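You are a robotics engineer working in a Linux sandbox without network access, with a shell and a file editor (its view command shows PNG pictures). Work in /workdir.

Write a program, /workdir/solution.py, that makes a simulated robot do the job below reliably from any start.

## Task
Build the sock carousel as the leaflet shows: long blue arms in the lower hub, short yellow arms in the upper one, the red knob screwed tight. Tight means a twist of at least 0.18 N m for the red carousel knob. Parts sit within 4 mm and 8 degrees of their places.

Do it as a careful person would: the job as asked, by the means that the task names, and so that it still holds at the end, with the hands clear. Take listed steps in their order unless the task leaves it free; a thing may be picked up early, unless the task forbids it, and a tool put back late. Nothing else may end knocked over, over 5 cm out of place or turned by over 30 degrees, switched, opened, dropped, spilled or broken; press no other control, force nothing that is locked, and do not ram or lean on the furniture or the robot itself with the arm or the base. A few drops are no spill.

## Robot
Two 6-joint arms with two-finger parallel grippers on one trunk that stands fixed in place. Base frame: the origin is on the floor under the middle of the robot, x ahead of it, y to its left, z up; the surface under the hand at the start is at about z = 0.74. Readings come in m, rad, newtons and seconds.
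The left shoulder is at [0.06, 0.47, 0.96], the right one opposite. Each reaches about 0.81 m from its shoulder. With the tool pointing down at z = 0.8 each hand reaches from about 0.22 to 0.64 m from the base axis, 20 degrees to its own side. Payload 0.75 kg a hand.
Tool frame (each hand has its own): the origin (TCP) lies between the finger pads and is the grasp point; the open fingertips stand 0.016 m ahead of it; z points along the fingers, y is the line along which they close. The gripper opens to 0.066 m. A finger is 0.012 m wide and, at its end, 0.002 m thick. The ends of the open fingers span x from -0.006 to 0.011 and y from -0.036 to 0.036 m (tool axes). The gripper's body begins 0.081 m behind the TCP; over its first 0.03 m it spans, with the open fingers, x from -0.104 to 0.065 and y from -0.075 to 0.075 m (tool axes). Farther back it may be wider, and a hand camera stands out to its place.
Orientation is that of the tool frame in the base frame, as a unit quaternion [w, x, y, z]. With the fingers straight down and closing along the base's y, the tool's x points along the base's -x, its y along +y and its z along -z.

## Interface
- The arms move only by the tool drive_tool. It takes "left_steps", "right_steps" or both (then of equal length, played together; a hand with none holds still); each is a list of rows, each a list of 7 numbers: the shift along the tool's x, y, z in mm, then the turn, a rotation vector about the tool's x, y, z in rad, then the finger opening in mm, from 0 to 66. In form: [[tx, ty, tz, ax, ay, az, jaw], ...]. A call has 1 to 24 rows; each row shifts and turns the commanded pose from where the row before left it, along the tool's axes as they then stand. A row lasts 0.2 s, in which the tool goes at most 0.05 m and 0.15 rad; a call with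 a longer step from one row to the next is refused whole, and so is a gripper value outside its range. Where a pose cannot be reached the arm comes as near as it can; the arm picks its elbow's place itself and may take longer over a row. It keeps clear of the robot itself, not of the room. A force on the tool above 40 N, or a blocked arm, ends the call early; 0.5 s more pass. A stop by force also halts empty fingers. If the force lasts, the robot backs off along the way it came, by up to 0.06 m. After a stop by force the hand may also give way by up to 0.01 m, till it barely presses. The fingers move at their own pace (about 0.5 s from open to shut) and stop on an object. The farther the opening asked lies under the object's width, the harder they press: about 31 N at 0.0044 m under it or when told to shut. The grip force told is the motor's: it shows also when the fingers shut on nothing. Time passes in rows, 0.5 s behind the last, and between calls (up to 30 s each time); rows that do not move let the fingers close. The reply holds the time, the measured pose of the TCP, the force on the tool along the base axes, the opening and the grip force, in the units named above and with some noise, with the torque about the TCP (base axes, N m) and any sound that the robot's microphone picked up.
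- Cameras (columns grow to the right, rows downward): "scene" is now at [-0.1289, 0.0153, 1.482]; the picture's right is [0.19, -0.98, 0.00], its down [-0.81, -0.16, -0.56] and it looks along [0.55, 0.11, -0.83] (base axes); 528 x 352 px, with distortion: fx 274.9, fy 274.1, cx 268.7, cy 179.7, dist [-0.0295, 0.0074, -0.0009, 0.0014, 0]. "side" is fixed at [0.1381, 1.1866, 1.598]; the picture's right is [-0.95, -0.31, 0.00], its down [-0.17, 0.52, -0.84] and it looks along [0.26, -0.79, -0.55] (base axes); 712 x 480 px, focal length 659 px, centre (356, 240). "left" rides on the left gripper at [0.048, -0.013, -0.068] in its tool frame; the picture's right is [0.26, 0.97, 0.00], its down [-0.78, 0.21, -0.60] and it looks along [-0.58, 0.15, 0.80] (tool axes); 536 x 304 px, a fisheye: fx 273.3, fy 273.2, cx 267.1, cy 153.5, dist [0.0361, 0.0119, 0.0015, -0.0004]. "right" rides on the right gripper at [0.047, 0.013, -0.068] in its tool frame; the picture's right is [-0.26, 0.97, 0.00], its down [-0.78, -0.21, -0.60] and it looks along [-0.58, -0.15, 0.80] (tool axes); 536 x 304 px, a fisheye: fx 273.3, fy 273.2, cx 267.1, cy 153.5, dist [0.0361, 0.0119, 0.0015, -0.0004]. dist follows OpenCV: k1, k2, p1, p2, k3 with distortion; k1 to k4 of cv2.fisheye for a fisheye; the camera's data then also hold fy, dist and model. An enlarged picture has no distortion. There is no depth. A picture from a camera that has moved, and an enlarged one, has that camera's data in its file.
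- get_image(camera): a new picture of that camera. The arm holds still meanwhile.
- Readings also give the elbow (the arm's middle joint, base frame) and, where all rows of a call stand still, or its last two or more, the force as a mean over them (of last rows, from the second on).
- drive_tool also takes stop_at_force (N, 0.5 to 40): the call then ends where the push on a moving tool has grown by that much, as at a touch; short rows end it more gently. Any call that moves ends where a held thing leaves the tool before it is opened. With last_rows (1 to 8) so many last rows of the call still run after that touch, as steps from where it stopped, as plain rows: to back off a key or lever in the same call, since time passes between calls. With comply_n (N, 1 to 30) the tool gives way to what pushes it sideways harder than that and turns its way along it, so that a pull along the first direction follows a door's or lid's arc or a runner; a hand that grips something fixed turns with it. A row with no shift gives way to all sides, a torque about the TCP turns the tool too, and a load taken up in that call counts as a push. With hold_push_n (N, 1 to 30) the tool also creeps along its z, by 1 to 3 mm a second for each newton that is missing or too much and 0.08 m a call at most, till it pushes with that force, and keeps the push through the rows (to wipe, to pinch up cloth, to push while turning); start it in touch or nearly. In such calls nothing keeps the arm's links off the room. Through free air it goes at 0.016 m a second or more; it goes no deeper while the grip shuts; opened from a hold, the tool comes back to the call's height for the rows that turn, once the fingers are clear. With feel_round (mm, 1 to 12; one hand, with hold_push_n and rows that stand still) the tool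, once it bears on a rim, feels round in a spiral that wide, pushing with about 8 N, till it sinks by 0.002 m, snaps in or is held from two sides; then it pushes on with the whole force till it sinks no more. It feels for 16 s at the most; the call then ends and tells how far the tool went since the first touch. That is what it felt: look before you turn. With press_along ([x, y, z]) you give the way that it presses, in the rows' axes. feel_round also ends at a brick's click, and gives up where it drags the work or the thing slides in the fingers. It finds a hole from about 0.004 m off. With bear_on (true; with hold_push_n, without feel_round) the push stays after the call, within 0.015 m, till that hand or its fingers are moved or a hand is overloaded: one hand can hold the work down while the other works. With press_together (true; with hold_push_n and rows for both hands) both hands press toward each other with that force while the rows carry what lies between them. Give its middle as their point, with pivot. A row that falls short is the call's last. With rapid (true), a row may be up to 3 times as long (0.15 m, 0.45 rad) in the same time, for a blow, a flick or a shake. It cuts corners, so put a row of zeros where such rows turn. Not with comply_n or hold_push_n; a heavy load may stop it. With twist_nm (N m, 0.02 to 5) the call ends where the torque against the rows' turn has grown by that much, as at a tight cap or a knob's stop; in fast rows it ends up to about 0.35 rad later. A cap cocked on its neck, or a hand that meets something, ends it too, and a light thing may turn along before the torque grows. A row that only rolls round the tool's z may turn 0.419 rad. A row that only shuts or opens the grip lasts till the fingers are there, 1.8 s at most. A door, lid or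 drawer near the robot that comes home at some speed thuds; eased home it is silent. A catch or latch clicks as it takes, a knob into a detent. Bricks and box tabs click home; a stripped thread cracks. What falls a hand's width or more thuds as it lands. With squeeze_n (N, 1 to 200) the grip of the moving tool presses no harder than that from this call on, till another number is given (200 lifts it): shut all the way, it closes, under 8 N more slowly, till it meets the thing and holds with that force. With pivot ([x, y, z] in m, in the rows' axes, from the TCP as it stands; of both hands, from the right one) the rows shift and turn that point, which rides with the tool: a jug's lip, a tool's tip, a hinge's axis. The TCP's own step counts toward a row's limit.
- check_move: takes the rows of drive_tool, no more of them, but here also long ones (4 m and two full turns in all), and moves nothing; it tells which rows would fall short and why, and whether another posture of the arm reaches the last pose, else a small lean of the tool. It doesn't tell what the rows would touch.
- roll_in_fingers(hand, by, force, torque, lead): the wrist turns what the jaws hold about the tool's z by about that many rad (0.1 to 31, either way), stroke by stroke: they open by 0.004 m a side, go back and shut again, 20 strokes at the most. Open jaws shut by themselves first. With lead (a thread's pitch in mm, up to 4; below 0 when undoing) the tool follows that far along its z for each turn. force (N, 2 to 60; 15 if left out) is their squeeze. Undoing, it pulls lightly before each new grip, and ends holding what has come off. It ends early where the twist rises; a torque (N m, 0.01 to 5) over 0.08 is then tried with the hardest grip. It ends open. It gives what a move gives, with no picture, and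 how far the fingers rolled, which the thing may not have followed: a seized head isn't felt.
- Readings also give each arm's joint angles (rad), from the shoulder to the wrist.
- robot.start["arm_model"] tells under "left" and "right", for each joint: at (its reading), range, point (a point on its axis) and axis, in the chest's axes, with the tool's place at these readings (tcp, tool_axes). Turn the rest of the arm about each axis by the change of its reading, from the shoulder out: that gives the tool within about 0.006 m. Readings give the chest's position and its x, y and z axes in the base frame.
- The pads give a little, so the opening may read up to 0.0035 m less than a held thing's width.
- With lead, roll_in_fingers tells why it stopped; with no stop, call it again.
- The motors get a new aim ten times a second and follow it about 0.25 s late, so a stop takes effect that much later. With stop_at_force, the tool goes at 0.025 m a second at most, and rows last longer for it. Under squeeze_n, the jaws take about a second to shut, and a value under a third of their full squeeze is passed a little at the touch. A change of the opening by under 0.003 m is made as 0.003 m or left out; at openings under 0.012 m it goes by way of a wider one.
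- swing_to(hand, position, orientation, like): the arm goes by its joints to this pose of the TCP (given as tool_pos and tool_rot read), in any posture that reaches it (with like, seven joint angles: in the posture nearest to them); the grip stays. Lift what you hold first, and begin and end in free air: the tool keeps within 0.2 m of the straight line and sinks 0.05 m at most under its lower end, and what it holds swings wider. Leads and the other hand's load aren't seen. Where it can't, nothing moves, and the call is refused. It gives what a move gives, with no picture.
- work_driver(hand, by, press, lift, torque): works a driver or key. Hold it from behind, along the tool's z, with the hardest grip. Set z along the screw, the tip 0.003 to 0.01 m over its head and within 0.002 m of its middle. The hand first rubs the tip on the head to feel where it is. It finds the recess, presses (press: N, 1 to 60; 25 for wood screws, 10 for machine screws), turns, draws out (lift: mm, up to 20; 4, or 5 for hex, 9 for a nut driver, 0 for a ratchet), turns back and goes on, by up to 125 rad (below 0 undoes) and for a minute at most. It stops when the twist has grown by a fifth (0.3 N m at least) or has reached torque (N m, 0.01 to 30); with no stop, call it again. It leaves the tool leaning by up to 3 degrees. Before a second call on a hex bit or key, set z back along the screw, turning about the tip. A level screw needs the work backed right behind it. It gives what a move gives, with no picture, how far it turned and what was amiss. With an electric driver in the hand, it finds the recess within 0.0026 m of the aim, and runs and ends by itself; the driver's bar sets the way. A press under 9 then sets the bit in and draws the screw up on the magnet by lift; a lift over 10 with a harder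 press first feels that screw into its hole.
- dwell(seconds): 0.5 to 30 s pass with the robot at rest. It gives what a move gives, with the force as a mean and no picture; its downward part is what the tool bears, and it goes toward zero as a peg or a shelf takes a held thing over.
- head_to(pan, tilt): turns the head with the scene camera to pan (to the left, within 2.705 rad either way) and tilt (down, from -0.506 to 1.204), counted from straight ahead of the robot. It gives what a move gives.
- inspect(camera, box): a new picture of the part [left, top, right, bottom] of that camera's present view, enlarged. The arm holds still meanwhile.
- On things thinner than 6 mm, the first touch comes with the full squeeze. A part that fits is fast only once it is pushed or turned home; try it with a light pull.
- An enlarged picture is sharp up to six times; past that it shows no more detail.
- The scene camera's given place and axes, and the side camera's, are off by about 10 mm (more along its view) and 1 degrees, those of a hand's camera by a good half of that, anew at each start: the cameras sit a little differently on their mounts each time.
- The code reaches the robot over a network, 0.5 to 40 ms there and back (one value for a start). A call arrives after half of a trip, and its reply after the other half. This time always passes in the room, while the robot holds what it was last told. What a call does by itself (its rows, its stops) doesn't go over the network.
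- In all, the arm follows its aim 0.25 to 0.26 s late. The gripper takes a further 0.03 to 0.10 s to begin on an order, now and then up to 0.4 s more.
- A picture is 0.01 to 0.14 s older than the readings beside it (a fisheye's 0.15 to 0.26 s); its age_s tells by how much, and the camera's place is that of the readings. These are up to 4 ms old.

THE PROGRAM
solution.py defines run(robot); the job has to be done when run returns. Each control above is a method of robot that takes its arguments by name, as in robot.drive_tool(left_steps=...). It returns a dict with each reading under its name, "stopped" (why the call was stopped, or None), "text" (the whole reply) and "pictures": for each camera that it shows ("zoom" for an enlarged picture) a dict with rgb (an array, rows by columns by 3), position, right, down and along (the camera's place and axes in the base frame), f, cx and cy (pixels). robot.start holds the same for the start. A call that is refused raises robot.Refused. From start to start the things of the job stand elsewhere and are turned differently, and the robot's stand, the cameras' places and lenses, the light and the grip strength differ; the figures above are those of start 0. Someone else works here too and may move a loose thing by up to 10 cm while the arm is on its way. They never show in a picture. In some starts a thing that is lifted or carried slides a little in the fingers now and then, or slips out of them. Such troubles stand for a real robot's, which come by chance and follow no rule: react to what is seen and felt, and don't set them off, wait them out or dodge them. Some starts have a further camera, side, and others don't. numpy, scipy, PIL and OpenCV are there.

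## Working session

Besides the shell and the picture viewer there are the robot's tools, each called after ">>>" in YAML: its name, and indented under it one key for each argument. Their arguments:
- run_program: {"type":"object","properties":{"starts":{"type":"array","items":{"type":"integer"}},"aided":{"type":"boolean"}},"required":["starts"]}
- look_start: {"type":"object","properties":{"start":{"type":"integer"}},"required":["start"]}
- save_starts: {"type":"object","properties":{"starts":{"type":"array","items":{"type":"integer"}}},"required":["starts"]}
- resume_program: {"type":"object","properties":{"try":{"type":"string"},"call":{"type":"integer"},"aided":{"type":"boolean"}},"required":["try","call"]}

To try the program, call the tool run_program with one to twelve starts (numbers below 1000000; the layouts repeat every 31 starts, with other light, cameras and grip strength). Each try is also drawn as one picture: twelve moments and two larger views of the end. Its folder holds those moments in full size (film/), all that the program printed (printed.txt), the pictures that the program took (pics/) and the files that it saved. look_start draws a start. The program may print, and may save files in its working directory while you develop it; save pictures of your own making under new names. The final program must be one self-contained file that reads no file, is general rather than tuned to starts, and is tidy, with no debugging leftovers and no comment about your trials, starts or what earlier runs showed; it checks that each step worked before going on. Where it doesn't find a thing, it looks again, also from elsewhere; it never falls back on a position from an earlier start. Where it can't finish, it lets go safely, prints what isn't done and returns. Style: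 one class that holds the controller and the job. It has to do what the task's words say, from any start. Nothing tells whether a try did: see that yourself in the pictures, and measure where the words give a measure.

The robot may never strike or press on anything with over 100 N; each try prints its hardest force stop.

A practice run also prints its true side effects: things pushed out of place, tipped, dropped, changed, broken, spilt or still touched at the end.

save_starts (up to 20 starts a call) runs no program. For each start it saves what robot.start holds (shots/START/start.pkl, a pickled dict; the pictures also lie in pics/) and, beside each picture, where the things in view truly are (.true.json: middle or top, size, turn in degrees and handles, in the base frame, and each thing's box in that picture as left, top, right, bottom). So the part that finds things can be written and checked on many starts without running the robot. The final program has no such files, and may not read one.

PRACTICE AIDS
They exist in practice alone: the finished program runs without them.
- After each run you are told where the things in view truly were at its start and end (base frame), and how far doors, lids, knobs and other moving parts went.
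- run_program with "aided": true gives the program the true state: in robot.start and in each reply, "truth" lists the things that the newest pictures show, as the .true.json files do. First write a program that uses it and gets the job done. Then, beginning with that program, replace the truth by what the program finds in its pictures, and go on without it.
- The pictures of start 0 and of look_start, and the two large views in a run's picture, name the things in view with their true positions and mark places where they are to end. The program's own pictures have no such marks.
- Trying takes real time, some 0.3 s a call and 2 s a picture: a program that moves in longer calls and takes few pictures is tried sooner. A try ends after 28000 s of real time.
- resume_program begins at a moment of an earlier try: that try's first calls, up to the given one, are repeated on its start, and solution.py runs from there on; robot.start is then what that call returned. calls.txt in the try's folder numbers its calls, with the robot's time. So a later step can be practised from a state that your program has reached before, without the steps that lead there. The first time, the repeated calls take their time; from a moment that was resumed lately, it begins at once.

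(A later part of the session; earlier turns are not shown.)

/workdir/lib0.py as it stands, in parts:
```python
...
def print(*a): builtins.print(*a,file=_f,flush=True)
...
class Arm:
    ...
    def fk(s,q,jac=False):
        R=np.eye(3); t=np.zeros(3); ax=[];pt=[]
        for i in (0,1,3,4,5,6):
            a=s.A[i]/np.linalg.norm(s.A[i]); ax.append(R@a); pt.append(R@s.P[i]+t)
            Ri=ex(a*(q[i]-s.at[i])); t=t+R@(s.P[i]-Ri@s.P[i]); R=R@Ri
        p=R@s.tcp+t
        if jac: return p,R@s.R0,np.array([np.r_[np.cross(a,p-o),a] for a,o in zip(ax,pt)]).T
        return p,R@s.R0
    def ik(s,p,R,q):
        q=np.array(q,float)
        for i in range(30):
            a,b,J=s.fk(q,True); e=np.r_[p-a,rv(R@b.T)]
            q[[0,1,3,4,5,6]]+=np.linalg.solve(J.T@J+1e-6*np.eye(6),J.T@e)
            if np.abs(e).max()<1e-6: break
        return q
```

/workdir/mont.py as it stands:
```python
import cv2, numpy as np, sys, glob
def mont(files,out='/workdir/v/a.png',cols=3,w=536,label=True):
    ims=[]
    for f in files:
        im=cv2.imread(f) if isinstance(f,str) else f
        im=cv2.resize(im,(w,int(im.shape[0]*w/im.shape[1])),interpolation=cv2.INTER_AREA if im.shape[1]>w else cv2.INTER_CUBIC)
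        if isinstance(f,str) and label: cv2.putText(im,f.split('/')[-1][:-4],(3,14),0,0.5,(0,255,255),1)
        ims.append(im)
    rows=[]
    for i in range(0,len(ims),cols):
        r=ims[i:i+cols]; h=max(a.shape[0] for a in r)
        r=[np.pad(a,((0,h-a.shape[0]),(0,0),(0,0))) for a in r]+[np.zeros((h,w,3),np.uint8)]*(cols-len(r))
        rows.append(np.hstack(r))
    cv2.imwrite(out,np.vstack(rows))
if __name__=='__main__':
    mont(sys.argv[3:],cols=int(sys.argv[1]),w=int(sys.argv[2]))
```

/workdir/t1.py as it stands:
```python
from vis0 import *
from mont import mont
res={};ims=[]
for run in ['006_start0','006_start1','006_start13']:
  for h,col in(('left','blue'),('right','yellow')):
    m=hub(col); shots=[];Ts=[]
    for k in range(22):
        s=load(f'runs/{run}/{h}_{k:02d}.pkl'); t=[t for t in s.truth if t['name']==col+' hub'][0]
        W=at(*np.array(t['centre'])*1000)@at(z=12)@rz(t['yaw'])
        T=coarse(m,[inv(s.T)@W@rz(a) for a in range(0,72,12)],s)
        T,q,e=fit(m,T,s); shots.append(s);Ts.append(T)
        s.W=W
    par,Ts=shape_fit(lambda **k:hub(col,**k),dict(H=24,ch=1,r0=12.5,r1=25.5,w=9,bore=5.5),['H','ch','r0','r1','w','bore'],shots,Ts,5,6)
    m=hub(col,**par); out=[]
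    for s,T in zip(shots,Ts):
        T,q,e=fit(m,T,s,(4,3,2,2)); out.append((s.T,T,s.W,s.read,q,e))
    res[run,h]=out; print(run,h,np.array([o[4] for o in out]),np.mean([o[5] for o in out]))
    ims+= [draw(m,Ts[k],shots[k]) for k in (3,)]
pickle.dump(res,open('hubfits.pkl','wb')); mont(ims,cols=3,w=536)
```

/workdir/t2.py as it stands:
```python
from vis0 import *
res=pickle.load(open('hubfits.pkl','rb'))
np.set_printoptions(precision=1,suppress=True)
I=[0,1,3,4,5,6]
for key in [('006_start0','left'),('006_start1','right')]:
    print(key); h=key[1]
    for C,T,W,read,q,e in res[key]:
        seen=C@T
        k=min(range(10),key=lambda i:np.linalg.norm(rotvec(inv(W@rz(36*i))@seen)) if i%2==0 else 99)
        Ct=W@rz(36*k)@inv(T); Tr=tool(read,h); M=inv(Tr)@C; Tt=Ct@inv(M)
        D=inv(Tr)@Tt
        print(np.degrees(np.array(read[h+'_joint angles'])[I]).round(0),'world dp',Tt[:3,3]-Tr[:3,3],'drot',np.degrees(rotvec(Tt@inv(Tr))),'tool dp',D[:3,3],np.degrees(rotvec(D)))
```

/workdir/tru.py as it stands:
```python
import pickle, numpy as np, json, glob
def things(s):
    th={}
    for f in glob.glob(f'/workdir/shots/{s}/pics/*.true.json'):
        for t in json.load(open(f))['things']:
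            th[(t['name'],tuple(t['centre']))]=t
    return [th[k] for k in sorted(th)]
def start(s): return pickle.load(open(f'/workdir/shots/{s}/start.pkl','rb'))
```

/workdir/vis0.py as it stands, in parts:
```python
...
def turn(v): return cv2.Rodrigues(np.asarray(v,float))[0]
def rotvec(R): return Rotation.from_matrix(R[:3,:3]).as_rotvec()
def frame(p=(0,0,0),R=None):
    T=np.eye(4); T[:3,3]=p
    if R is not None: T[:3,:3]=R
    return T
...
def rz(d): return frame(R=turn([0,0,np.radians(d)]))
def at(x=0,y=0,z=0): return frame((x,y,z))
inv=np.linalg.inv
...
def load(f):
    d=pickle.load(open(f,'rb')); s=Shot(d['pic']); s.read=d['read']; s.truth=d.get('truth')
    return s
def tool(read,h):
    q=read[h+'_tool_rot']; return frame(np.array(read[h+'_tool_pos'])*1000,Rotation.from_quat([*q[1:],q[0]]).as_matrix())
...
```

>>> run_program:
  starts: [0,1]
  aided: true

```text
start 0: the program ran to its end; ended at 345 s after 307 calls; force stops 0; side effects: none; picture: runs/007_start0/film.png
truly, at the start (base frame, m): carousel foot middle [0.397, 0.048, 0.859], turned -35.0 degrees; blue hub middle [0.399, 0.443, 0.76], turned 121.0 degrees; long blue peg arm middle [0.647, 0.501, 0.756], turned -29.0 degrees; long blue peg arm middle [0.345, 0.332, 0.756], turned -66.0 degrees; long blue peg arm middle [0.57, 0.362, 0.768], turned -3.0 degrees; long blue peg arm middle [0.568, 0.322, 0.768], turned -3.0 degrees; long blue peg arm middle [0.515, 0.244, 0.763], turned -54.0 degrees; yellow hub middle [0.413, -0.231, 0.76], turned 77.0 degrees; short yellow peg arm middle [0.532, -0.087, 0.748], turned 16.0 degrees; short yellow peg arm middle [0.551, -0.195, 0.768], turned 0.0 degrees; short yellow peg arm middle [0.551, -0.235, 0.768],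 turned 0.0 degrees; short yellow peg arm middle [0.551, -0.275, 0.768], turned 0.0 degrees; short yellow peg arm middle [0.569, -0.386, 0.749], turned 149.0 degrees; white carousel post middle [0.49, 0.423, 0.785], turned 88.0 degrees; white flanged spool middle [0.432, -0.112, 0.776], turned -34.0 degrees; teal hub cover middle [0.435, -0.324, 0.761], turned -90.0 degrees
truly, at the end (base frame, m): carousel foot middle [0.397, 0.048, 0.859], turned -35.0 degrees; blue hub middle [0.399, 0.443, 0.76], turned 121.0 degrees; long blue peg arm middle [0.647, 0.501, 0.756], turned -29.0 degrees; long blue peg arm middle [0.345, 0.332, 0.756], turned -66.0 degrees; long blue peg arm middle [0.57, 0.362, 0.768], turned -3.0 degrees; long blue peg arm middle [0.568, 0.322, 0.768], turned -3.0 degrees; long blue peg arm middle [0.515, 0.244, 0.763], turned -54.0 degrees; yellow hub middle [0.411, -0.234, 0.76], turned 77.0 degrees; short yellow peg arm middle [0.531, -0.089, 0.748], turned 17.0 degrees; short yellow peg arm middle [0.55, -0.199, 0.768], turned 0.0 degrees; short yellow peg arm middle [0.549, -0.239, 0.768], turned 0.0 degrees; short yellow peg arm middle [0.547, -0.277, 0.77], turned 9.0 degrees; short yellow peg arm middle [0.568, -0.389, 0.748], turned 152.0 degrees; white carousel post middle [0.49, 0.423, 0.785], turned 88.0 degrees; white flanged spool middle [0.431, -0.115, 0.776], turned -34.0 degrees; teal hub cover middle [0.433, -0.327, 0.761], turned -90.0 degrees

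start 1: the program ran to its end; ended at 165 s after 136 calls; force stops 0; side effects: none; picture: runs/007_start1/film.png
truly, at the start (base frame, m): carousel foot middle [0.512, 0.087, 0.859], turned 96.0 degrees; blue hub middle [0.461, 0.443, 0.76], turned -173.0 degrees; long blue peg arm middle [0.632, 0.536, 0.744], turned -6.0 degrees; long blue peg arm middle [0.618, 0.415, 0.768], turned 0.0 degrees; long blue peg arm middle [0.401, 0.284, 0.756], turned 72.0 degrees; long blue peg arm middle [0.618, 0.335, 0.768], turned 0.0 degrees; long blue peg arm middle [0.493, 0.333, 0.764], turned -133.0 degrees; yellow hub middle [0.485, -0.235, 0.76], turned -90.0 degrees; short yellow peg arm middle [0.601, -0.155, 0.768], turned 0.0 degrees; short yellow peg arm middle [0.42, -0.275, 0.749], turned -89.0 degrees; short yellow peg arm middle [0.601, -0.235, 0.768], turned 0.0 degrees; short yellow peg arm middle [0.601, -0.275, 0.768], turned 0.0 degrees; short yellow peg arm middle [0.601, -0.386, 0.749], turned 128.0 degrees; white carousel post middle [0.392, 0.381, 0.777], turned -164.0 degrees; white flanged spool middle [0.385, -0.191, 0.768], turned -126.0 degrees; teal hub cover middle [0.504, -0.331, 0.761], turned -160.0 degrees
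truly, at the end (base frame, m): carousel foot middle [0.512, 0.087, 0.859], turned 96.0 degrees; blue hub middle [0.461, 0.443, 0.76], turned -173.0 degrees; long blue peg arm middle [0.632, 0.536, 0.744], turned -6.0 degrees; long blue peg arm middle [0.618, 0.415, 0.768], turned 0.0 degrees; long blue peg arm middle [0.401, 0.284, 0.756], turned 72.0 degrees; long blue peg arm middle [0.618, 0.335, 0.768], turned 0.0 degrees; long blue peg arm middle [0.493, 0.333, 0.764], turned -133.0 degrees; yellow hub middle [0.485, -0.235, 0.76], turned -90.0 degrees; short yellow peg arm middle [0.601, -0.155, 0.768], turned 0.0 degrees; short yellow peg arm middle [0.42, -0.275, 0.749], turned -89.0 degrees; short yellow peg arm middle [0.601, -0.235, 0.768], turned 0.0 degrees; short yellow peg arm middle [0.601, -0.275, 0.768], turned 0.0 degrees; short yellow peg arm middle [0.601, -0.386, 0.749], turned 128.0 degrees; white carousel post middle [0.392, 0.381, 0.777], turned -164.0 degrees; white flanged spool middle [0.385, -0.191, 0.768], turned -126.0 degrees; teal hub cover middle [0.504, -0.331, 0.761], turned -160.0 degrees
```

```bash
cd /workdir; grep "swing\|stop\|force" runs/007_start0/log.txt | cut -c1-200; sed -i "s/for run in \[.*\]:/for run in ['007_start0','007_start1']:/" t1.py; python3 t1.py >/dev/null; sed -i "s/006_/007_/g" t2.py; python3 t2.py | cut -c1-95; cd runs/007_start0; python3 ../../mont.py 6 300 spool_?.png cover_?.png post_?.png knob_?.png tip_?.png ylie_?.png yrack_?.png bst_?.png brack_?.png
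```

```text
swing left [0.35, 0.35, 1.05] [-0.3 -1.7 -0.   0.1 -0.2 -0.2] 1.5 1.8941609859466553 time: 1.5 left_tool_pos: [0.3512, 0.3482, 1.0413] left_tool_rot: [-0.015, 0.174,
swing right [0.35, -0.35, 1.05] [-0.2 -1.7  0.2  0.  -0.3 -0.3] 1.2000000000000002 1.43092942237854 time: 2.7 left_tool_pos: [0.3515, 0.3487, 1.0407] left_tool_rot: [-0.015, 0.174,
swing right [0.35, -0.35, 1.05] [-0.2 -1.7 -0.7  0.   0.4  0.2] 1.4000000000000057 1.7745685577392578 time: 84.9 left_tool_pos: [0.3497, 0.3498, 1.0442] left_tool_rot: [-0.009, 0.173
swing left [0.35, 0.35, 1.05] [ 0.2 -1.4 -1.1  0.1  0.5 -0.1] 1.5999999999999943 1.6622612476348877 time: 167.2 left_tool_pos: [0.3503, 0.3512, 1.0366] left_tool_rot: [-0.016, 0.17
('007_start0', 'left')
[  5.  10. 123.   0.  47.   0.] world dp [ 0.3 -5.1  0.9] drot [ 0.7 -1.9 -3.5] tool dp [-0.7 -
[  5.   4. 119.   0.  59.   0.] world dp [ 0.1 -4.2  1. ] drot [ 0.8 -1.9 -3.3] tool dp [-0.4 -
[  5.  -4. 144.   0.  22.  -0.] world dp [-0.8 -6.3  2.9] drot [ 1.4 -2.  -3.5] tool dp [-0.6 -
[  5.  -6. 164.   0. -18.  -0.] world dp [-2.6 -9.3  5.2] drot [ 1.9 -2.  -3.2] tool dp [-1.9 -
[ 5. 25. 98.  0. 78. -0.] world dp [-0.4 -3.8 -1.3] drot [ 0.1 -2.5 -3.2] tool dp [-0.4 -3.8  1
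[ 20.   2. 137. -29.  35.  78.] world dp [ 3.1 -8.7  2.2] drot [ 0.4 -1.1 -4. ] tool dp [ 1.7 -
[-11.  -0. 138.  29.  35. -79.] world dp [-6.3 -1.1  0.7] drot [ 2.2 -1.8 -2.8] tool dp [ 3.3 -
[ 24.  11. 122. -25.  53. 115.] world dp [ 5.7 -4.1  1.5] drot [ 0.  -0.9 -3.9] tool dp [ 1.8 -
[ -14.   12.  122.   25.   53. -115.] world dp [-8.   2.4 -0.5] drot [ 1.7 -1.9 -2.8] tool dp [
[  6.   8. 121.   0.  51.  72.] world dp [ 5.5 -0.8  1. ] drot [ 0.9 -1.9 -3.4] tool dp [-1.5 -
[  6.  10. 118.   0.  52. 141.] world dp [2.9 5.  0.8] drot [ 1.2 -1.8 -3.5] tool dp [-1.5 -5.6
[  5.  10. 123.   0.  47.  -0.] world dp [ 0.4 -5.   0.7] drot [ 0.6 -1.9 -3.5] tool dp [-0.8 -
[  3.  10. 121.  -0.  51. -71.] world dp [-4.9 -1.4  0.8] drot [ 0.5 -1.6 -3.5] tool dp [ 0.  -
[   3.   10.  119.    0.   52. -141.] world dp [-4.3  5.   0.7] drot [ 0.5 -1.7 -3.3] tool dp [
[  5.  10. 123.   0.  47.  -0.] world dp [ 0.1 -4.7  0.9] drot [ 0.7 -2.  -3.5] tool dp [-0.5 -
[  5.  12. 120.   0.  48.   0.] world dp [ 0.4 -5.   0.7] drot [ 0.8 -1.9 -3.5] tool dp [-0.8 -
[  5.  10. 126.   0.  46.   0.] world dp [ 0.1 -5.   1.2] drot [ 0.6 -1.9 -3.5] tool dp [-0.5 -
[  2.  10. 124.   0.  47.  -2.] world dp [ 0.  -4.7  1. ] drot [ 0.9 -1.9 -3.5] tool dp [-0.4 -
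[  7.  10. 123.   0.  47.   3.] world dp [ 0.4 -5.4  0.8] drot [ 0.6 -2.  -3.5] tool dp [-0.8 -
[  5.   8. 122.   0.  52.   1.] world dp [ 0.1 -4.8  1.2] drot [ 0.7 -1.9 -3.4] tool dp [-0.4 -
[  5.  11. 123.   0.  46.   1.] world dp [ 0.1 -5.1  1. ] drot [ 0.7 -2.  -3.5] tool dp [-0.5 -
[  5.  11. 123.   0.  47.   1.] world dp [ 0.2 -5.   0.8] drot [ 0.7 -2.  -3.5] tool dp [-0.6 -
('007_start1', 'right')
[29. 33. 86.  0. 63.  0.] world dp [-3.   3.4 -1.1] drot [ 3.4  0.7 -4.2] tool dp [0.9 4.4 1.2]
[29. 30. 82.  0. 71. -0.] world dp [-3.2  3.7 -1. ] drot [ 3.6  0.8 -3.8] tool dp [1.  4.8 1.1]
[ 29.  19. 113.   0.  31.   0.] world dp [-0.3  0.4 -0.6] drot [ 3.5  0.7 -4.5] tool dp [0.2 0.
[ 29.  15. 135.   1.  -8.  -1.] world dp [ 2.8 -5.3  0.2] drot [ 3.3  0.6 -4.7] tool dp [ 0.  -
[ 29.  57.  40.  -0. 104.   0.] world dp [-3.9  3.4 -2.3] drot [ 2.8  0.8 -3.1] tool dp [0.9 4.
[ 19.  24. 105.  22.  43. -65.] world dp [ 0.8 -0.7  0.8] drot [ 3.1  0.7 -4.6] tool dp [ 0.1 -
[ 39.  21. 106. -23.  42.  65.] world dp [-1.7  1.4 -3.3] drot [ 3.6  1.  -4.1] tool dp [2.9 1.
[  16.   34.   85.   22.   65. -103.] world dp [ 0.7 -0.7  1.6] drot [ 2.7  0.8 -4.1] tool dp [
[ 42.  33.  85. -22.  65. 103.] world dp [-1.4  2.  -5. ] drot [ 3.5  0.8 -3.7] tool dp [4.  0.
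[ 28.  32.  83.  -0.  65. -71.] world dp [-2.9  0.1 -1.6] drot [ 3.1  0.9 -3.9] tool dp [-0.5  
[  28.   34.   79.   -0.   67. -141.] world dp [ 0.  -1.  -1.5] drot [ 2.6  0.5 -3.8] tool dp [
[29. 34. 85.  0. 63. -0.] world dp [-3.   3.6 -1.1] drot [ 3.3  0.6 -4.2] tool dp [0.9 4.6 1.2]
[30. 34. 83.  0. 65. 70.] world dp [ 0.1  4.1 -1.4] drot [ 3.5  0.4 -4. ] tool dp [2.6 3.3 1.3]
[ 30.  34.  80.   0.  67. 140.] world dp [ 2.6  1.6 -1.7] drot [ 3.1  0.4 -3.9] tool dp [2.4 1.
[29. 34. 86. -0. 62.  0.] world dp [-2.8  3.2 -1.2] drot [ 3.3  0.6 -4.2] tool dp [0.8 4.1 1.2]
[28. 35. 82. -0. 64. -1.] world dp [-2.6  2.9 -1.3] drot [ 3.6  0.7 -4. ] tool dp [0.8 3.8 1.3]
[30. 33. 90. -0. 60.  0.] world dp [-3.1  3.5 -1. ] drot [ 3.3  0.6 -4.3] tool dp [1.  4.5 1.1]
[30. 34. 84. -0. 63.  1.] world dp [-2.8  3.4 -1.3] drot [ 3.4  0.8 -4.1] tool dp [0.8 4.4 1.3]
[28. 34. 88. -0. 61. -2.] world dp [-3.   3.4 -1.3] drot [ 3.3  0.6 -4.3] tool dp [0.9 4.4 1.4]
[29. 32. 85. -0. 66. -0.] world dp [-3.3  3.4 -1.1] drot [ 3.4  0.7 -4.1] tool dp [1.1 4.6 1.1]
[29. 33. 86. -0. 61. -0.] world dp [-2.7  3.3 -1.3] drot [ 3.4  0.7 -4.2] tool dp [0.7 4.3 1.3]
[29. 33. 86. -0. 62. -0.] world dp [-2.9  3.3 -1.3] drot [ 3.3  0.7 -4.2] tool dp [0.9 4.3 1.3]
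```

View /workdir/v/a.png

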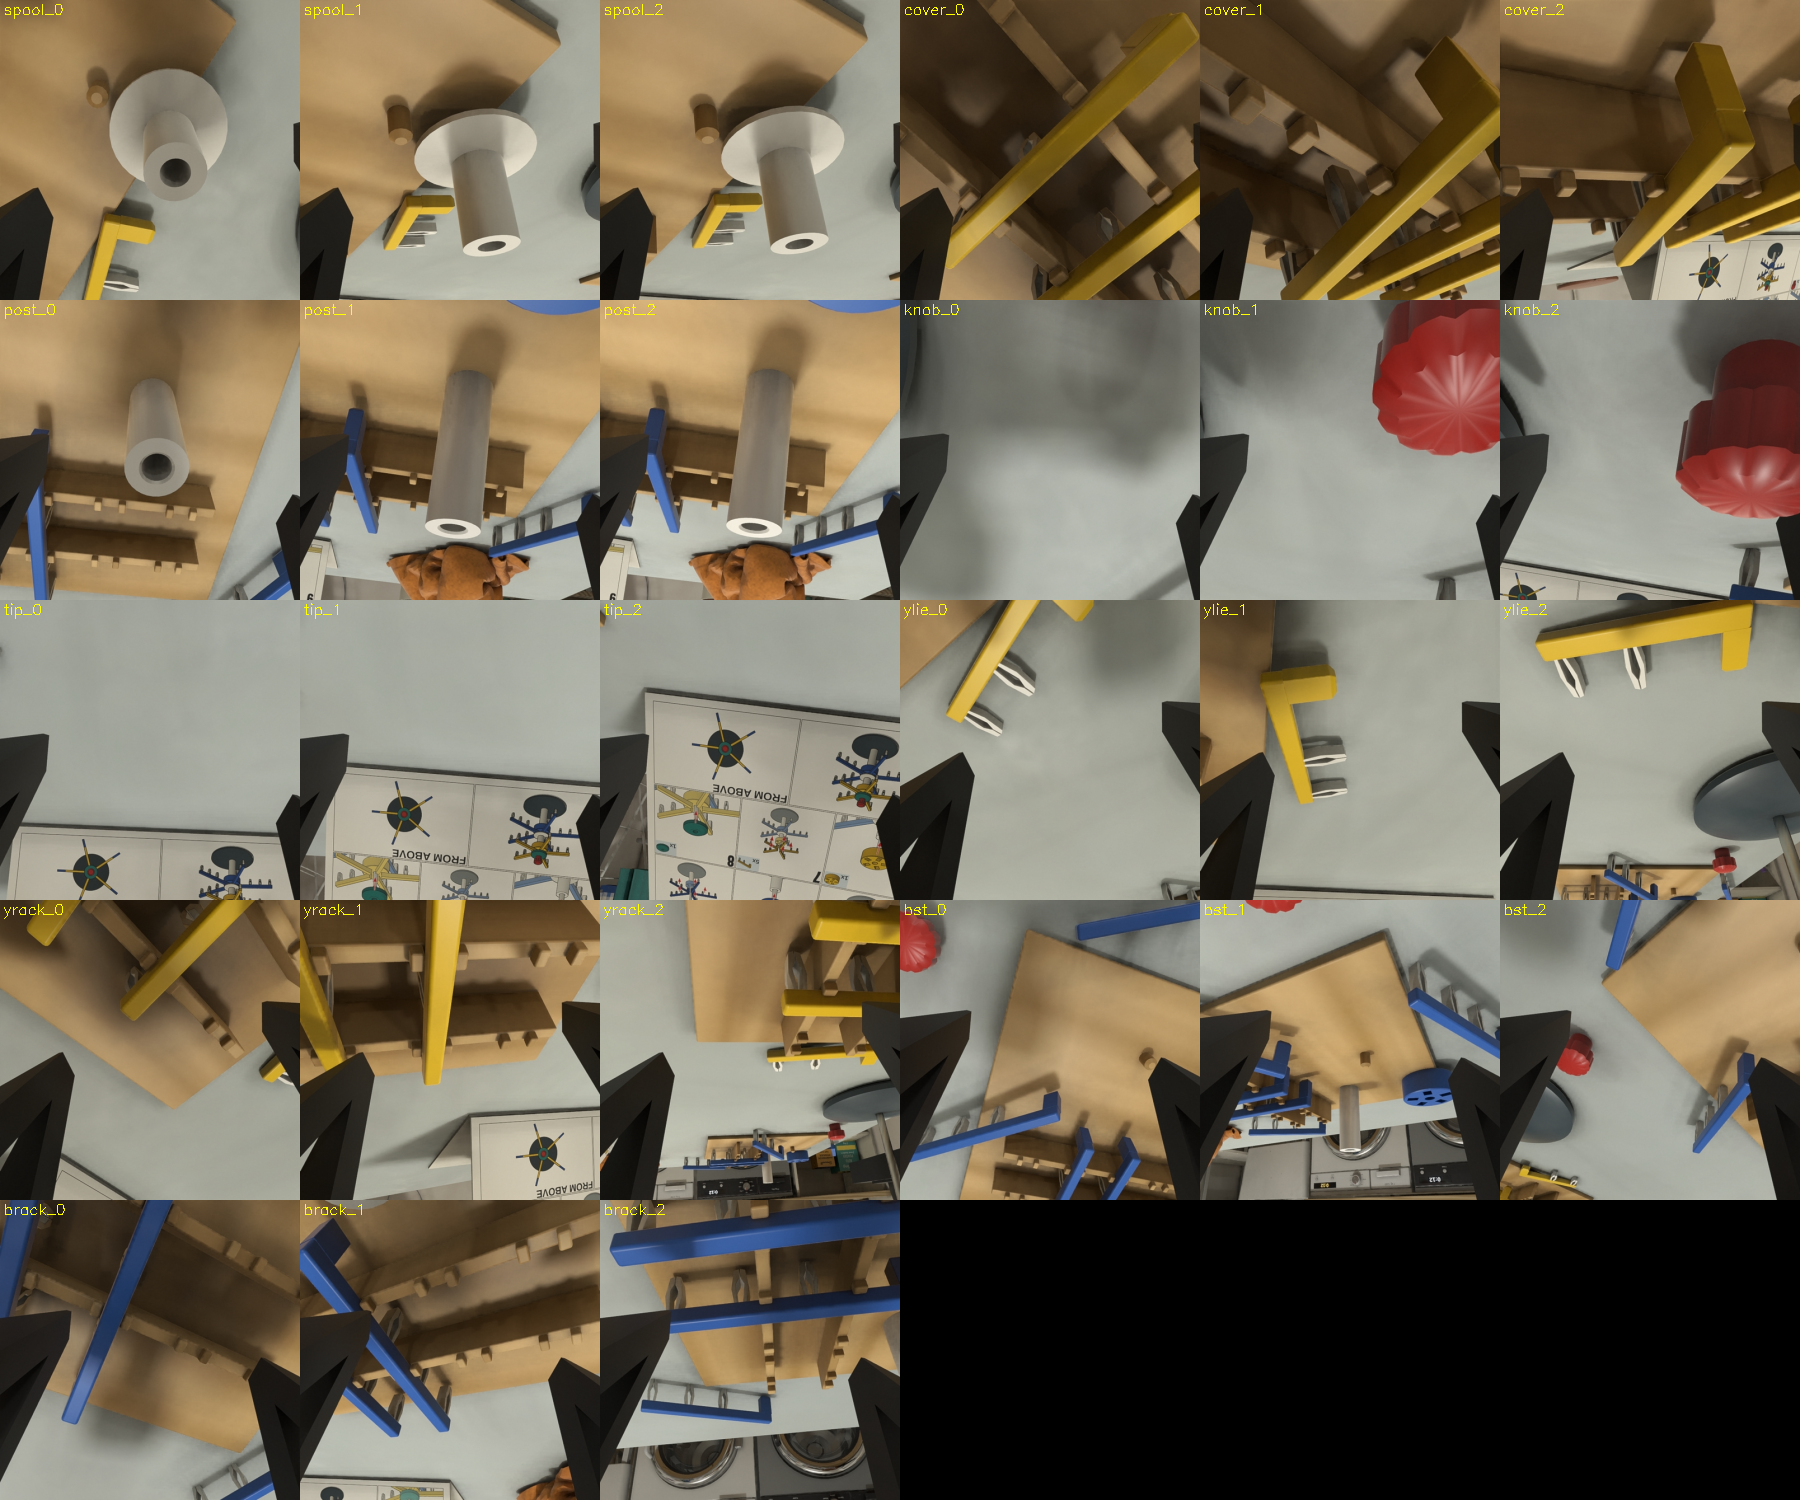

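```bash
cd /workdir; grep -A14 "pic spool_0" runs/007_start0/log.txt | cut -c1-330; grep -A4 "pic post_1" runs/007_start0/log.txt | cut -c1-330;  python3 - <<'E'
import pickle
for n in ['spool_1','spool_2','post_2']:
    d=pickle.load(open(f'/workdir/runs/007_start0/{n}.pkl','rb'))['read']; print(d['left_joint angles'],d['right_joint angles'])
E
```

```text
pic spool_0 (536, 536, 3) 634.7 real 1.2
right go [ 0.393  -0.1495  0.8358] err [ -3.3  -3.2 -16.2] [-1.9  1.7  0.1] F [6.4, 4.9, -4.6] w 0.066 None t 173.6 real 2.0
pic spool_1 (536, 536, 3) 634.7 real 1.1
right go [ 0.3685 -0.1163  0.8255] err [ 21.5 -37.5  -6. ] [-4.9 11.3 38.4] F [5.1, 5.8, -4.0] w 0.066 None t 175.6 real 1.0
pic spool_2 (536, 536, 3) 634.7 real 1.2
right go [ 0.3685 -0.1163  0.95  ] err [ 35.8 -21.5 -15.4] [-5.2 11.7 38.5] F [-0.8, -0.7, -5.8] w 0.066 None t 178.1 real 1.6
right go [ 0.4257 -0.3276  0.95  ] err [142.7  74.2  -3.3] [-2.4  6.7 37.5] F [-11.1, -4.7, -2.1] w 0.066 None t 180.1 real 2.5
right go [ 0.4257 -0.3276  0.821 ] err [129.1  63.3 -15. ] [-2.6  8.2 37.7] F [10.8, 6.4, -1.3] w 0.066 None t 181.4 real 1.5
pic cover_0 (536, 536, 3) 634.7 real 1.2
right go [ 0.3953 -0.3395  0.8044] err [138.8  46.4 -15.2] [-2.5  9.  37.9] F [8.6, 2.7, -3.5] w 0.066 None t 184.3 real 3.3
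pic cover_1 (536, 536, 3) 634.7 real 1.3
right go [ 0.375  -0.3253  0.7983] err [136.2  28.3  -9.4] [-2.7  8.2 38. ] F [7.2, 0.2, -5.1] w 0.066 None t 186.8 real 2.0
pic cover_2 (536, 536, 3) 634.7 real 1.5
right go [ 0.375  -0.3253  0.95  ] err [149.  37. -18.] [-2.1  8.8 37.3] F [-0.4, -0.1, -5.6] w 0.066 None t 189.4 real 1.4
right go [ 0.5242 -0.0933  0.95  ] err [-12.5  13.1 -12.1] [ 5.  -3.5 28.3] F [-8.1, -7.9, -1.4] w 0.066 None t 191.5 real 2.3
pic post_1 (536, 536, 3) 634.7 real 1.7
left go [0.433  0.4648 0.8416] err [ -6.  -35.    0.8] [ 4.5 11.2 29.7] F [5.9, -0.8, -3.8] w 0.066 None t 226.2 real 1.2
pic post_2 (536, 536, 3) 634.7 real 1.2
left go [0.433  0.4648 0.95  ] err [ 11.7 -36.4  -6.3] [ 4.5 11.6 29.7] F [0.6, 0.5, -3.7] w 0.066 None t 228.5 real 1.5
left go [0.336  0.3364 0.95  ] err [ 91.2 -64.5   3.9] [ 4.2  9.5 29.4] F [-8.2, 4.3, -1.6] w 0.066 None t 230.4 real 2.3
[0.389, -0.127, 0.0, 1.785, 0.0, 1.511, 0.044] [0.768, 0.356, 0.0, 2.105, -0.028, 0.113, 0.024]
[0.389, -0.127, 0.0, 1.784, 0.0, 1.511, 0.044] [0.773, 0.354, 0.0, 2.108, -0.175, 0.108, 0.195]
[0.108, 0.087, 0.0, 2.433, 0.037, 0.045, -0.042] [0.115, 0.239, 0.0, 1.494, 0.115, 1.388, -0.806]
```

```bash
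cd /workdir; cat > t3.py <<'E'
from vis0 import *
from lib0 import Arm
from scipy.optimize import least_squares
res=pickle.load(open('hubfits.pkl','rb'))
np.set_printoptions(precision=2,suppress=True)
I=[0,1,3,4,5,6]
for key in res:
    h=key[1]; M_=pickle.load(open(f'runs/{key[0]}/L.pkl','rb'))[1]; A=Arm(M_[h],np.array([0,0,.96]))
    D=[]
    for C,T,W,read,q,e in res[key]:
        seen=C@T
        k=min(range(5),key=lambda i:np.linalg.norm(rotvec(inv(W@rz(72*i))@seen)))
        Tr=tool(read,h); D.append((np.array(read[h+'_joint angles']),Tr,inv(Tr)@C,T@rz(-72*k),W))
    M=D[0][2]
    def F(q):
        p,R=A.fk(q); return frame(p*1000,R)
    def r(x,mode):
        out=[]
        for q,Tr,_,T,W in D:
            qq=A.ik(Tr[:3,3]/1000,Tr[:3,:3],q) if 0 else q.copy()
            q2=qq.copy(); q2[I]+=np.radians(x[:6])
            if mode: 
                J=A.fk(qq,True)[2]; q2[I]+=np.radians(x[16:22]*J[2])
            Tt=F(q2)@inv(F(qq))@Tr
            E=inv(W@at(*x[12:15])@rz(x[15]))@Tt@M@frame(x[6:9],turn(np.radians(x[9:12])))@T
            out+=list(E[:3,3]/0.3)+list(np.degrees(rotvec(E))/0.15)
        return np.r_[out,x[:6]/5,x[6:9]/5,x[9:12]/.6,x[12:15]/.4,x[15]/.4,x[16:]/5]
    for mode in(0,1):
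        s=least_squares(r,np.zeros(22),args=(mode,)); e=r(s.x,mode)[:132].reshape(-1,6)
        print(key,'dq',s.x[:6],'mount',s.x[6:12],'sag',s.x[16:] if mode else '','rms',(e*[.3,.3,.3,.15,.15,.15]).std(0))
E
python3 t3.py; cd runs/007_start0; python3 ../../mont.py 3 500 gy66.png gx66.png leaf.png fin_left_66.png fin_left_30.png fin_left_0.png
```

```text
('007_start0', 'left') dq [ 0.61 -0.55  0.94 -1.31 -2.11 -2.38] mount [-4.12 -0.4  -1.03 -0.27 -0.17 -0.07] sag  rms [0.2  0.26 0.27 0.15 0.11 0.05]
('007_start0', 'left') dq [ 0.61 -1.66  1.19 -1.31 -2.02 -2.37] mount [-4.11 -0.53 -0.99 -0.27 -0.17 -0.07] sag [-0.   -2.85  0.65 -3.22 -1.11  0.  ] rms [0.17 0.22 0.19 0.16 0.12 0.05]
('007_start0', 'right') dq [-0.54  0.35 -0.51  0.67  1.45 -2.76] mount [-4.74  3.04  1.83  0.13  0.18  0.17] sag  rms [0.19 0.32 0.18 0.16 0.15 0.06]
('007_start0', 'right') dq [-0.53  1.07 -0.77  0.66  1.38 -2.72] mount [-4.76  3.26  1.65  0.15  0.2   0.15] sag [-0.    1.44 -0.71  2.35  0.69 -0.01] rms [0.18 0.28 0.14 0.17 0.15 0.06]
('007_start1', 'left') dq [ 0.63 -0.17  0.31 -1.57 -0.73 -0.62] mount [ 5.29  4.97 -4.04  0.69 -0.44 -0.36] sag  rms [0.2  0.18 0.17 0.12 0.12 0.05]
('007_start1', 'left') dq [ 0.64 -0.58  0.37 -1.57 -0.65 -0.65] mount [ 5.27  4.61 -3.65  0.66 -0.42 -0.4 ] sag [ 0.   -0.8   0.03 -3.67 -0.55  0.  ] rms [0.14 0.13 0.2  0.11 0.12 0.04]
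('007_start1', 'right') dq [-1.02 -0.35  0.39  3.24 -0.98  1.64] mount [ 1.77 -3.24  1.39 -0.02  0.38  0.32] sag  rms [0.27 0.2  0.28 0.1  0.14 0.06]
('007_start1', 'right') dq [-1.03 -1.58  1.1   3.24 -0.91  1.58] mount [ 1.73 -3.36  1.4  -0.04  0.38  0.32] sag [ 0.   -2.14  1.93 -1.73 -0.51 -0.  ] rms [0.22 0.21 0.2  0.09 0.15 0.05]
```

View /workdir/v/a.png

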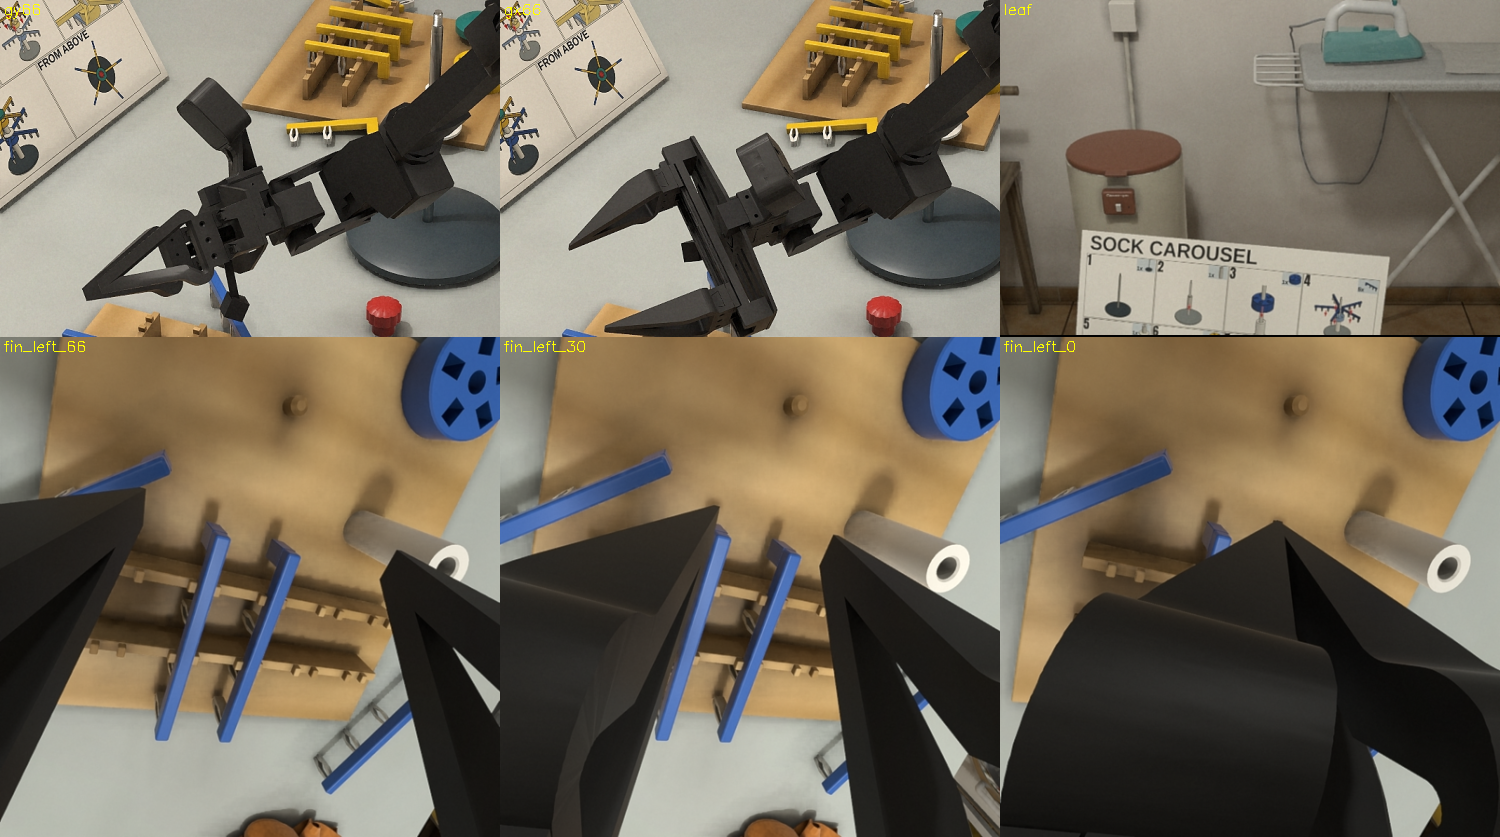

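```bash
cd /workdir; python3 - <<'E'
from lib0 import *
import builtins; print=builtins.print
I=[0,1,3,4,5,6]
np.set_printoptions(precision=2)
for run in ['007_start0','007_start1']:
    L,M=pickle.load(open(f'runs/{run}/L.pkl','rb'))
    for h in('left','right'):
        A=Arm(M[h],np.array([0,0,.96]))
        D=[l for l in L if l[0]==h]; out=[]
        for k,j in enumerate(I):
            up=[np.degrees(qc[j]-q[j]) for _,q0,q,qc,F,T in D if q[j]-q0[j]>np.radians(1)]
            dn=[np.degrees(qc[j]-q[j]) for _,q0,q,qc,F,T in D if q[j]-q0[j]<-np.radians(1)]
            out.append('j%d +%.2f(%.2f) -%.2f(%.2f)'%(k,np.median(up),np.std(up),np.median(dn),np.std(dn)))
        print(run,h,' | '.join(out))
E
rm -f log.txt
```

```text
007_start0 left j0 +0.05(0.08) --0.21(0.08) | j1 +-0.28(0.15) --1.54(0.92) | j2 +0.02(0.13) --0.76(0.18) | j3 +0.02(0.18) --0.07(0.18) | j4 +0.17(0.19) -0.17(0.36) | j5 +0.05(0.20) --0.39(0.20)
007_start0 right j0 +0.25(0.08) --0.15(0.08) | j1 +-0.37(0.16) --1.96(0.89) | j2 +0.07(0.41) --0.76(0.16) | j3 +0.20(0.77) --0.12(0.09) | j4 +0.39(0.18) --0.02(0.17) | j5 +0.32(0.13) --0.02(0.45)
007_start1 left j0 +0.08(0.04) --0.25(0.09) | j1 +-0.35(0.16) --1.66(0.81) | j2 +-0.01(0.39) --0.78(0.19) | j3 +-0.00(0.18) -0.05(0.75) | j4 +0.42(0.24) --0.04(0.17) | j5 +0.03(0.48) --0.45(0.26)
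007_start1 right j0 +0.15(0.09) --0.10(0.03) | j1 +-0.57(0.20) --2.36(0.97) | j2 +0.14(0.39) --0.63(0.37) | j3 +0.13(0.15) -0.12(0.06) | j4 +0.46(0.26) --0.09(0.24) | j5 +0.38(0.19) --0.02(0.11)
```

```bash
cd /workdir/src; cat > 10_geometry.py <<'E'
"""Builds the sock carousel.  Lengths are in mm, poses are 4 x 4 matrices in the base frame."""
import itertools
from types import SimpleNamespace as Record

import cv2
import numpy as np
from numpy.linalg import inv, norm
from scipy.optimize import least_squares
from scipy.spatial import ConvexHull
from scipy.spatial.transform import Rotation

HANDS = ("left", "right")
UP = np.array([0.0, 0.0, 1.0])


# ---------------------------------------------------------------------------- poses

def frame(place=(0, 0, 0), turn=(0, 0, 0)):
    """A pose from a place and a rotation vector or matrix."""
    pose = np.eye(4)
    pose[:3, 3] = place
    pose[:3, :3] = turn if np.ndim(turn) == 2 else cv2.Rodrigues(np.array(turn, float))[0]
    return pose


def at(x=0.0, y=0.0, z=0.0):
    pose = np.eye(4)
    pose[:3, 3] = x, y, z
    return pose


def about(axis, degrees):
    pose, c, s = np.eye(4), np.cos(np.radians(degrees)), np.sin(np.radians(degrees))
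    i, j = (axis + 1) % 3, (axis + 2) % 3
    pose[i, i], pose[i, j], pose[j, i], pose[j, j] = c, -s, s, c
    return pose


def rx(degrees):
    return about(0, degrees)


def ry(degrees):
    return about(1, degrees)


def rz(degrees):
    return about(2, degrees)


def carry(pose, points):
    return np.asarray(points, float) @ pose[:3, :3].T + pose[:3, 3]


def unit(vector):
    return np.asarray(vector) / (norm(vector) + 1e-12)


def rotvec(pose):
    return Rotation.from_matrix(pose[:3, :3]).as_rotvec()


def gap(a, b):
    """Shift and rotation vector from pose a to pose b, in a's axes."""
    step = inv(a) @ b
    return np.r_[step[:3, 3], rotvec(step)]


def nudge(pose, step):
    return pose @ frame(step[:3], step[3:])


def between(a, b, share):
    return nudge(a, gap(a, b) * share)


def heading(vector):
    return np.degrees(np.arctan2(vector[1], vector[0]))


def wrap(degrees, period=360):
    return (degrees + period / 2) % period - period / 2


def angle(a, b):
    return np.degrees(np.arccos(np.clip(unit(a) @ unit(b), -1, 1)))


def swing_onto(a, b):
    """The least rotation that takes direction a to direction b."""
    return frame(turn=unit(np.cross(a, b)) * np.radians(angle(a, b)))


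def placed(pose, place):
    return frame(place, pose[:3, :3])


# ---------------------------------------------------------------------------- kinematics

def links(arm, q):
    """Frames at the shoulder, the elbow, the wrist and the TCP for six joint angles in degrees."""
    shoulder = at(*arm.shoulder) @ rz(q[0]) @ ry(q[1])
    elbow = shoulder @ at(z=arm.upper) @ ry(q[2])
    wrist = elbow @ at(z=arm.fore) @ rz(q[3]) @ ry(q[4])
    return shoulder, elbow, wrist, wrist @ at(z=arm.hand) @ rz(q[5])


def forward(arm, q):
    return links(arm, q)[3]


def jacobian(arm, q):
    """Motion of the tool, as gap() gives it, for a degree of each joint."""
    shoulder, elbow, wrist, tool = links(arm, q)
    axes = np.array([UP, shoulder[:3, 1], elbow[:3, 1], elbow[:3, 2], wrist[:3, 1], wrist[:3, 2]])
    pivots = np.array([shoulder, shoulder, elbow, wrist, wrist, wrist])[:, :3, 3]
    shifts = np.cross(axes, tool[:3, 3] - pivots)
    return np.radians(np.c_[shifts @ tool[:3, :3], axes @ tool[:3, :3]].T)


def joint_step(arm, q, step, damping=0.02):
    """The small joint motion that best makes a step of the tool; stays small near a singularity."""
    scale = np.array([1, 1, 1, 60, 60, 60])
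    motion = jacobian(arm, q) * scale[:, None]
    return np.linalg.solve(motion.T @ motion + damping ** 2 * np.eye(6), motion.T @ (step * scale))


def postures(arm, pose):
    """The elbow-up joint angles that give a tool pose, whatever the joints' ranges."""
    wrist = pose[:3, 3] - arm.hand * pose[:3, 2] - arm.shoulder
    bend = (wrist @ wrist - arm.upper ** 2 - arm.fore ** 2) / (2 * arm.upper * arm.fore)
    if abs(bend) >= 1:
        return []
    bend = np.arccos(bend)
    lean = np.arctan2(norm(wrist[:2]), wrist[2]) - np.arctan2(
        arm.fore * np.sin(bend), arm.upper + arm.fore * np.cos(bend))
    base = [heading(wrist), np.degrees(lean), np.degrees(bend)]
    rest = (rz(base[0]) @ ry(base[1] + base[2]))[:3, :3].T @ pose[:3, :3]
    found = []
    for roll in heading(rest[:, 2]), wrap(heading(rest[:, 2]) + 180):
        level = rz(-roll)[:3, :3] @ rest
        found.append(np.r_[base, roll, heading(level[[2, 0], 2]), heading(level[1, [1, 0]])])
    return found


def inverse(arm, pose, spare=4):
    """The posture within the joints' ranges that has the forearm least rolled, or None."""
    good = [q for q in postures(arm, pose)
            if (q > arm.low + spare).all() and (q < arm.high - spare).all() and abs(q[3]) < 115]
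    return min(good, key=lambda q: abs(q[3]), default=None)


def arm_from(model, chest):
    """The arm's dimensions, and how its readings map to the joint angles used here."""
    moving = [0, 1, 3, 4, 5, 6]
    points = (np.array(model["point"]) + chest) * 1000
    tool = frame((np.array(model["tcp"]) + chest) * 1000,
                 Rotation.from_matrix(np.transpose(model["tool_axes"])).as_matrix())
    arm = Record(shoulder=points[1], upper=norm(points[3] - points[1]), moving=moving,
                 fore=norm(points[5] - points[3]), hand=norm(tool[:3, 3] - points[5]))
    q = min(postures(arm, tool), key=lambda q: abs(q[3]))
    axes = tool[:3, :3] @ jacobian(arm, q)[3:]
    arm.sign = np.sign((axes.T * np.array(model["axis"])[moving]).sum(1))
    arm.zero = q - arm.sign * np.degrees(model["at"])[moving]
    ends = arm.zero[:, None] + arm.sign[:, None] * np.degrees(model["range"])[moving]
    arm.low, arm.high = ends.min(1), ends.max(1)
    arm.low[2] = 16
    return arm
E
cd ..; cat > t4.py <<'E'
exec(open('src/10_geometry.py').read())
from tru import *
np.set_printoptions(precision=2,suppress=True)
for s in (0,5,28):
    d=start(s)
    for h in HANDS:
        a=arm_from(d['arm_model'][h],d['chest position']); print(a.shoulder,a.upper,a.fore,a.hand,a.sign,a.zero,a.low,a.high)
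        q=a.zero+a.sign*np.degrees(d[h+'_joint angles'])[a.moving]; r=d[h+'_tool_rot']
        T=frame(np.array(d[h+'_tool_pos'])*1000,Rotation.from_quat([*r[1:],r[0]]).as_matrix())
        p=d['pictures'][h]; C=frame(p['position']*1000,Rotation.from_matrix(np.array([p['right'],p['down'],p['along']]).T).as_matrix())
        print('  ',q,gap(forward(a,q),T),gap(T,C)[:3],np.degrees(gap(T,C)[3:]))
E
python3 t4.py
```

```text
[ 60.1 470.1 959.9] 305.8413150638742 300.01614956531927 199.7157229664205 [-1.  1.  1. -1.  1. -1.] [ -0.01  11.21 -11.2    0.03  -0.04  -0.06] [-175.01  -92.79   16.   -174.97 -105.04 -175.06] [174.99  81.21 166.8  175.03 125.96 174.94]
   [-60.63  28.8   54.01   0.03  97.88 -60.45] [-0.35 -0.12  0.37  0.    0.    0.  ] [ 47.35 -14.01 -68.06] [-31.33 -23.88  72.43]
[  60.1 -469.9  959.9] 305.8810716602124 299.9743489033687 199.81811729670557 [1. 1. 1. 1. 1. 1.] [  0.01  11.21 -11.22  -0.03  -0.04   0.06] [-174.99  -92.78   16.   -175.03 -105.04 -174.94] [175.01  81.21 166.78 174.97 125.96 175.06]
   [41.5  22.33 69.05 -0.03 89.28 41.54] [ 0.38 -0.27  0.4  -0.   -0.   -0.  ] [ 47.65  12.25 -68.02] [-25.63 -33.3  100.85]
[ 60.  470.  960.2] 305.8433912969184 299.97388219643386 199.82114502724676 [-1.  1.  1. -1.  1. -1.] [ -0.01  11.22 -11.21   0.03  -0.03  -0.06] [-175.01  -92.78   16.   -174.97 -105.03 -175.06] [174.99  81.22 166.79 175.03 125.97 174.94]
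   [-51.41  25.54  71.18  -0.14  84.08 -51.28] [-0.43 -0.06  0.24  0.   -0.    0.  ] [ 47.54 -11.06 -66.52] [-31.22 -24.    72.5 ]
[  60.  -470.   960.2] 305.81540183581325 300.01249973959415 199.81526468215583 [1. 1. 1. 1. 1. 1.] [  0.02  11.21 -11.21  -0.03  -0.03   0.06] [-174.98  -92.79   16.   -175.04 -105.03 -174.94] [175.02  81.21 166.79 174.97 125.97 175.06]
   [51.93 28.   69.8  -0.15 82.88 51.85] [-0.13 -0.22  0.52 -0.    0.    0.  ] [ 47.11  13.12 -67.65] [-25.72 -33.47 100.74]
[ 59.9 469.9 959.9] 305.8630575927731 299.95743031303624 199.7153474322893 [-1.  1.  1. -1.  1. -1.] [  0.    11.22 -11.22   0.03  -0.04  -0.05] [-175.    -92.78   16.   -174.97 -105.04 -175.05] [175.    81.22 166.78 175.03 125.96 174.95]
   [-42.68  27.14  68.37   0.03  85.16 -42.68] [ 0.09 -0.44  0.17  0.   -0.    0.  ] [ 47.99 -13.45 -67.93] [-31.19 -24.    72.35]
[  59.9 -470.1  959.9] 305.86344992496237 300.01588291288846 199.74976846044143 [1. 1. 1. 1. 1. 1.] [ -0.    11.21 -11.2    0.03  -0.05   0.04] [-175.    -92.79   16.   -174.97 -105.05 -174.96] [175.    81.21 166.8  175.03 125.95 175.04]
   [-40.4   13.62  78.29   0.03  90.25 -40.35] [ 0.52 -0.68  0.23  0.    0.    0.  ] [ 47.78  12.65 -67.71] [-25.84 -33.42 100.73]
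```

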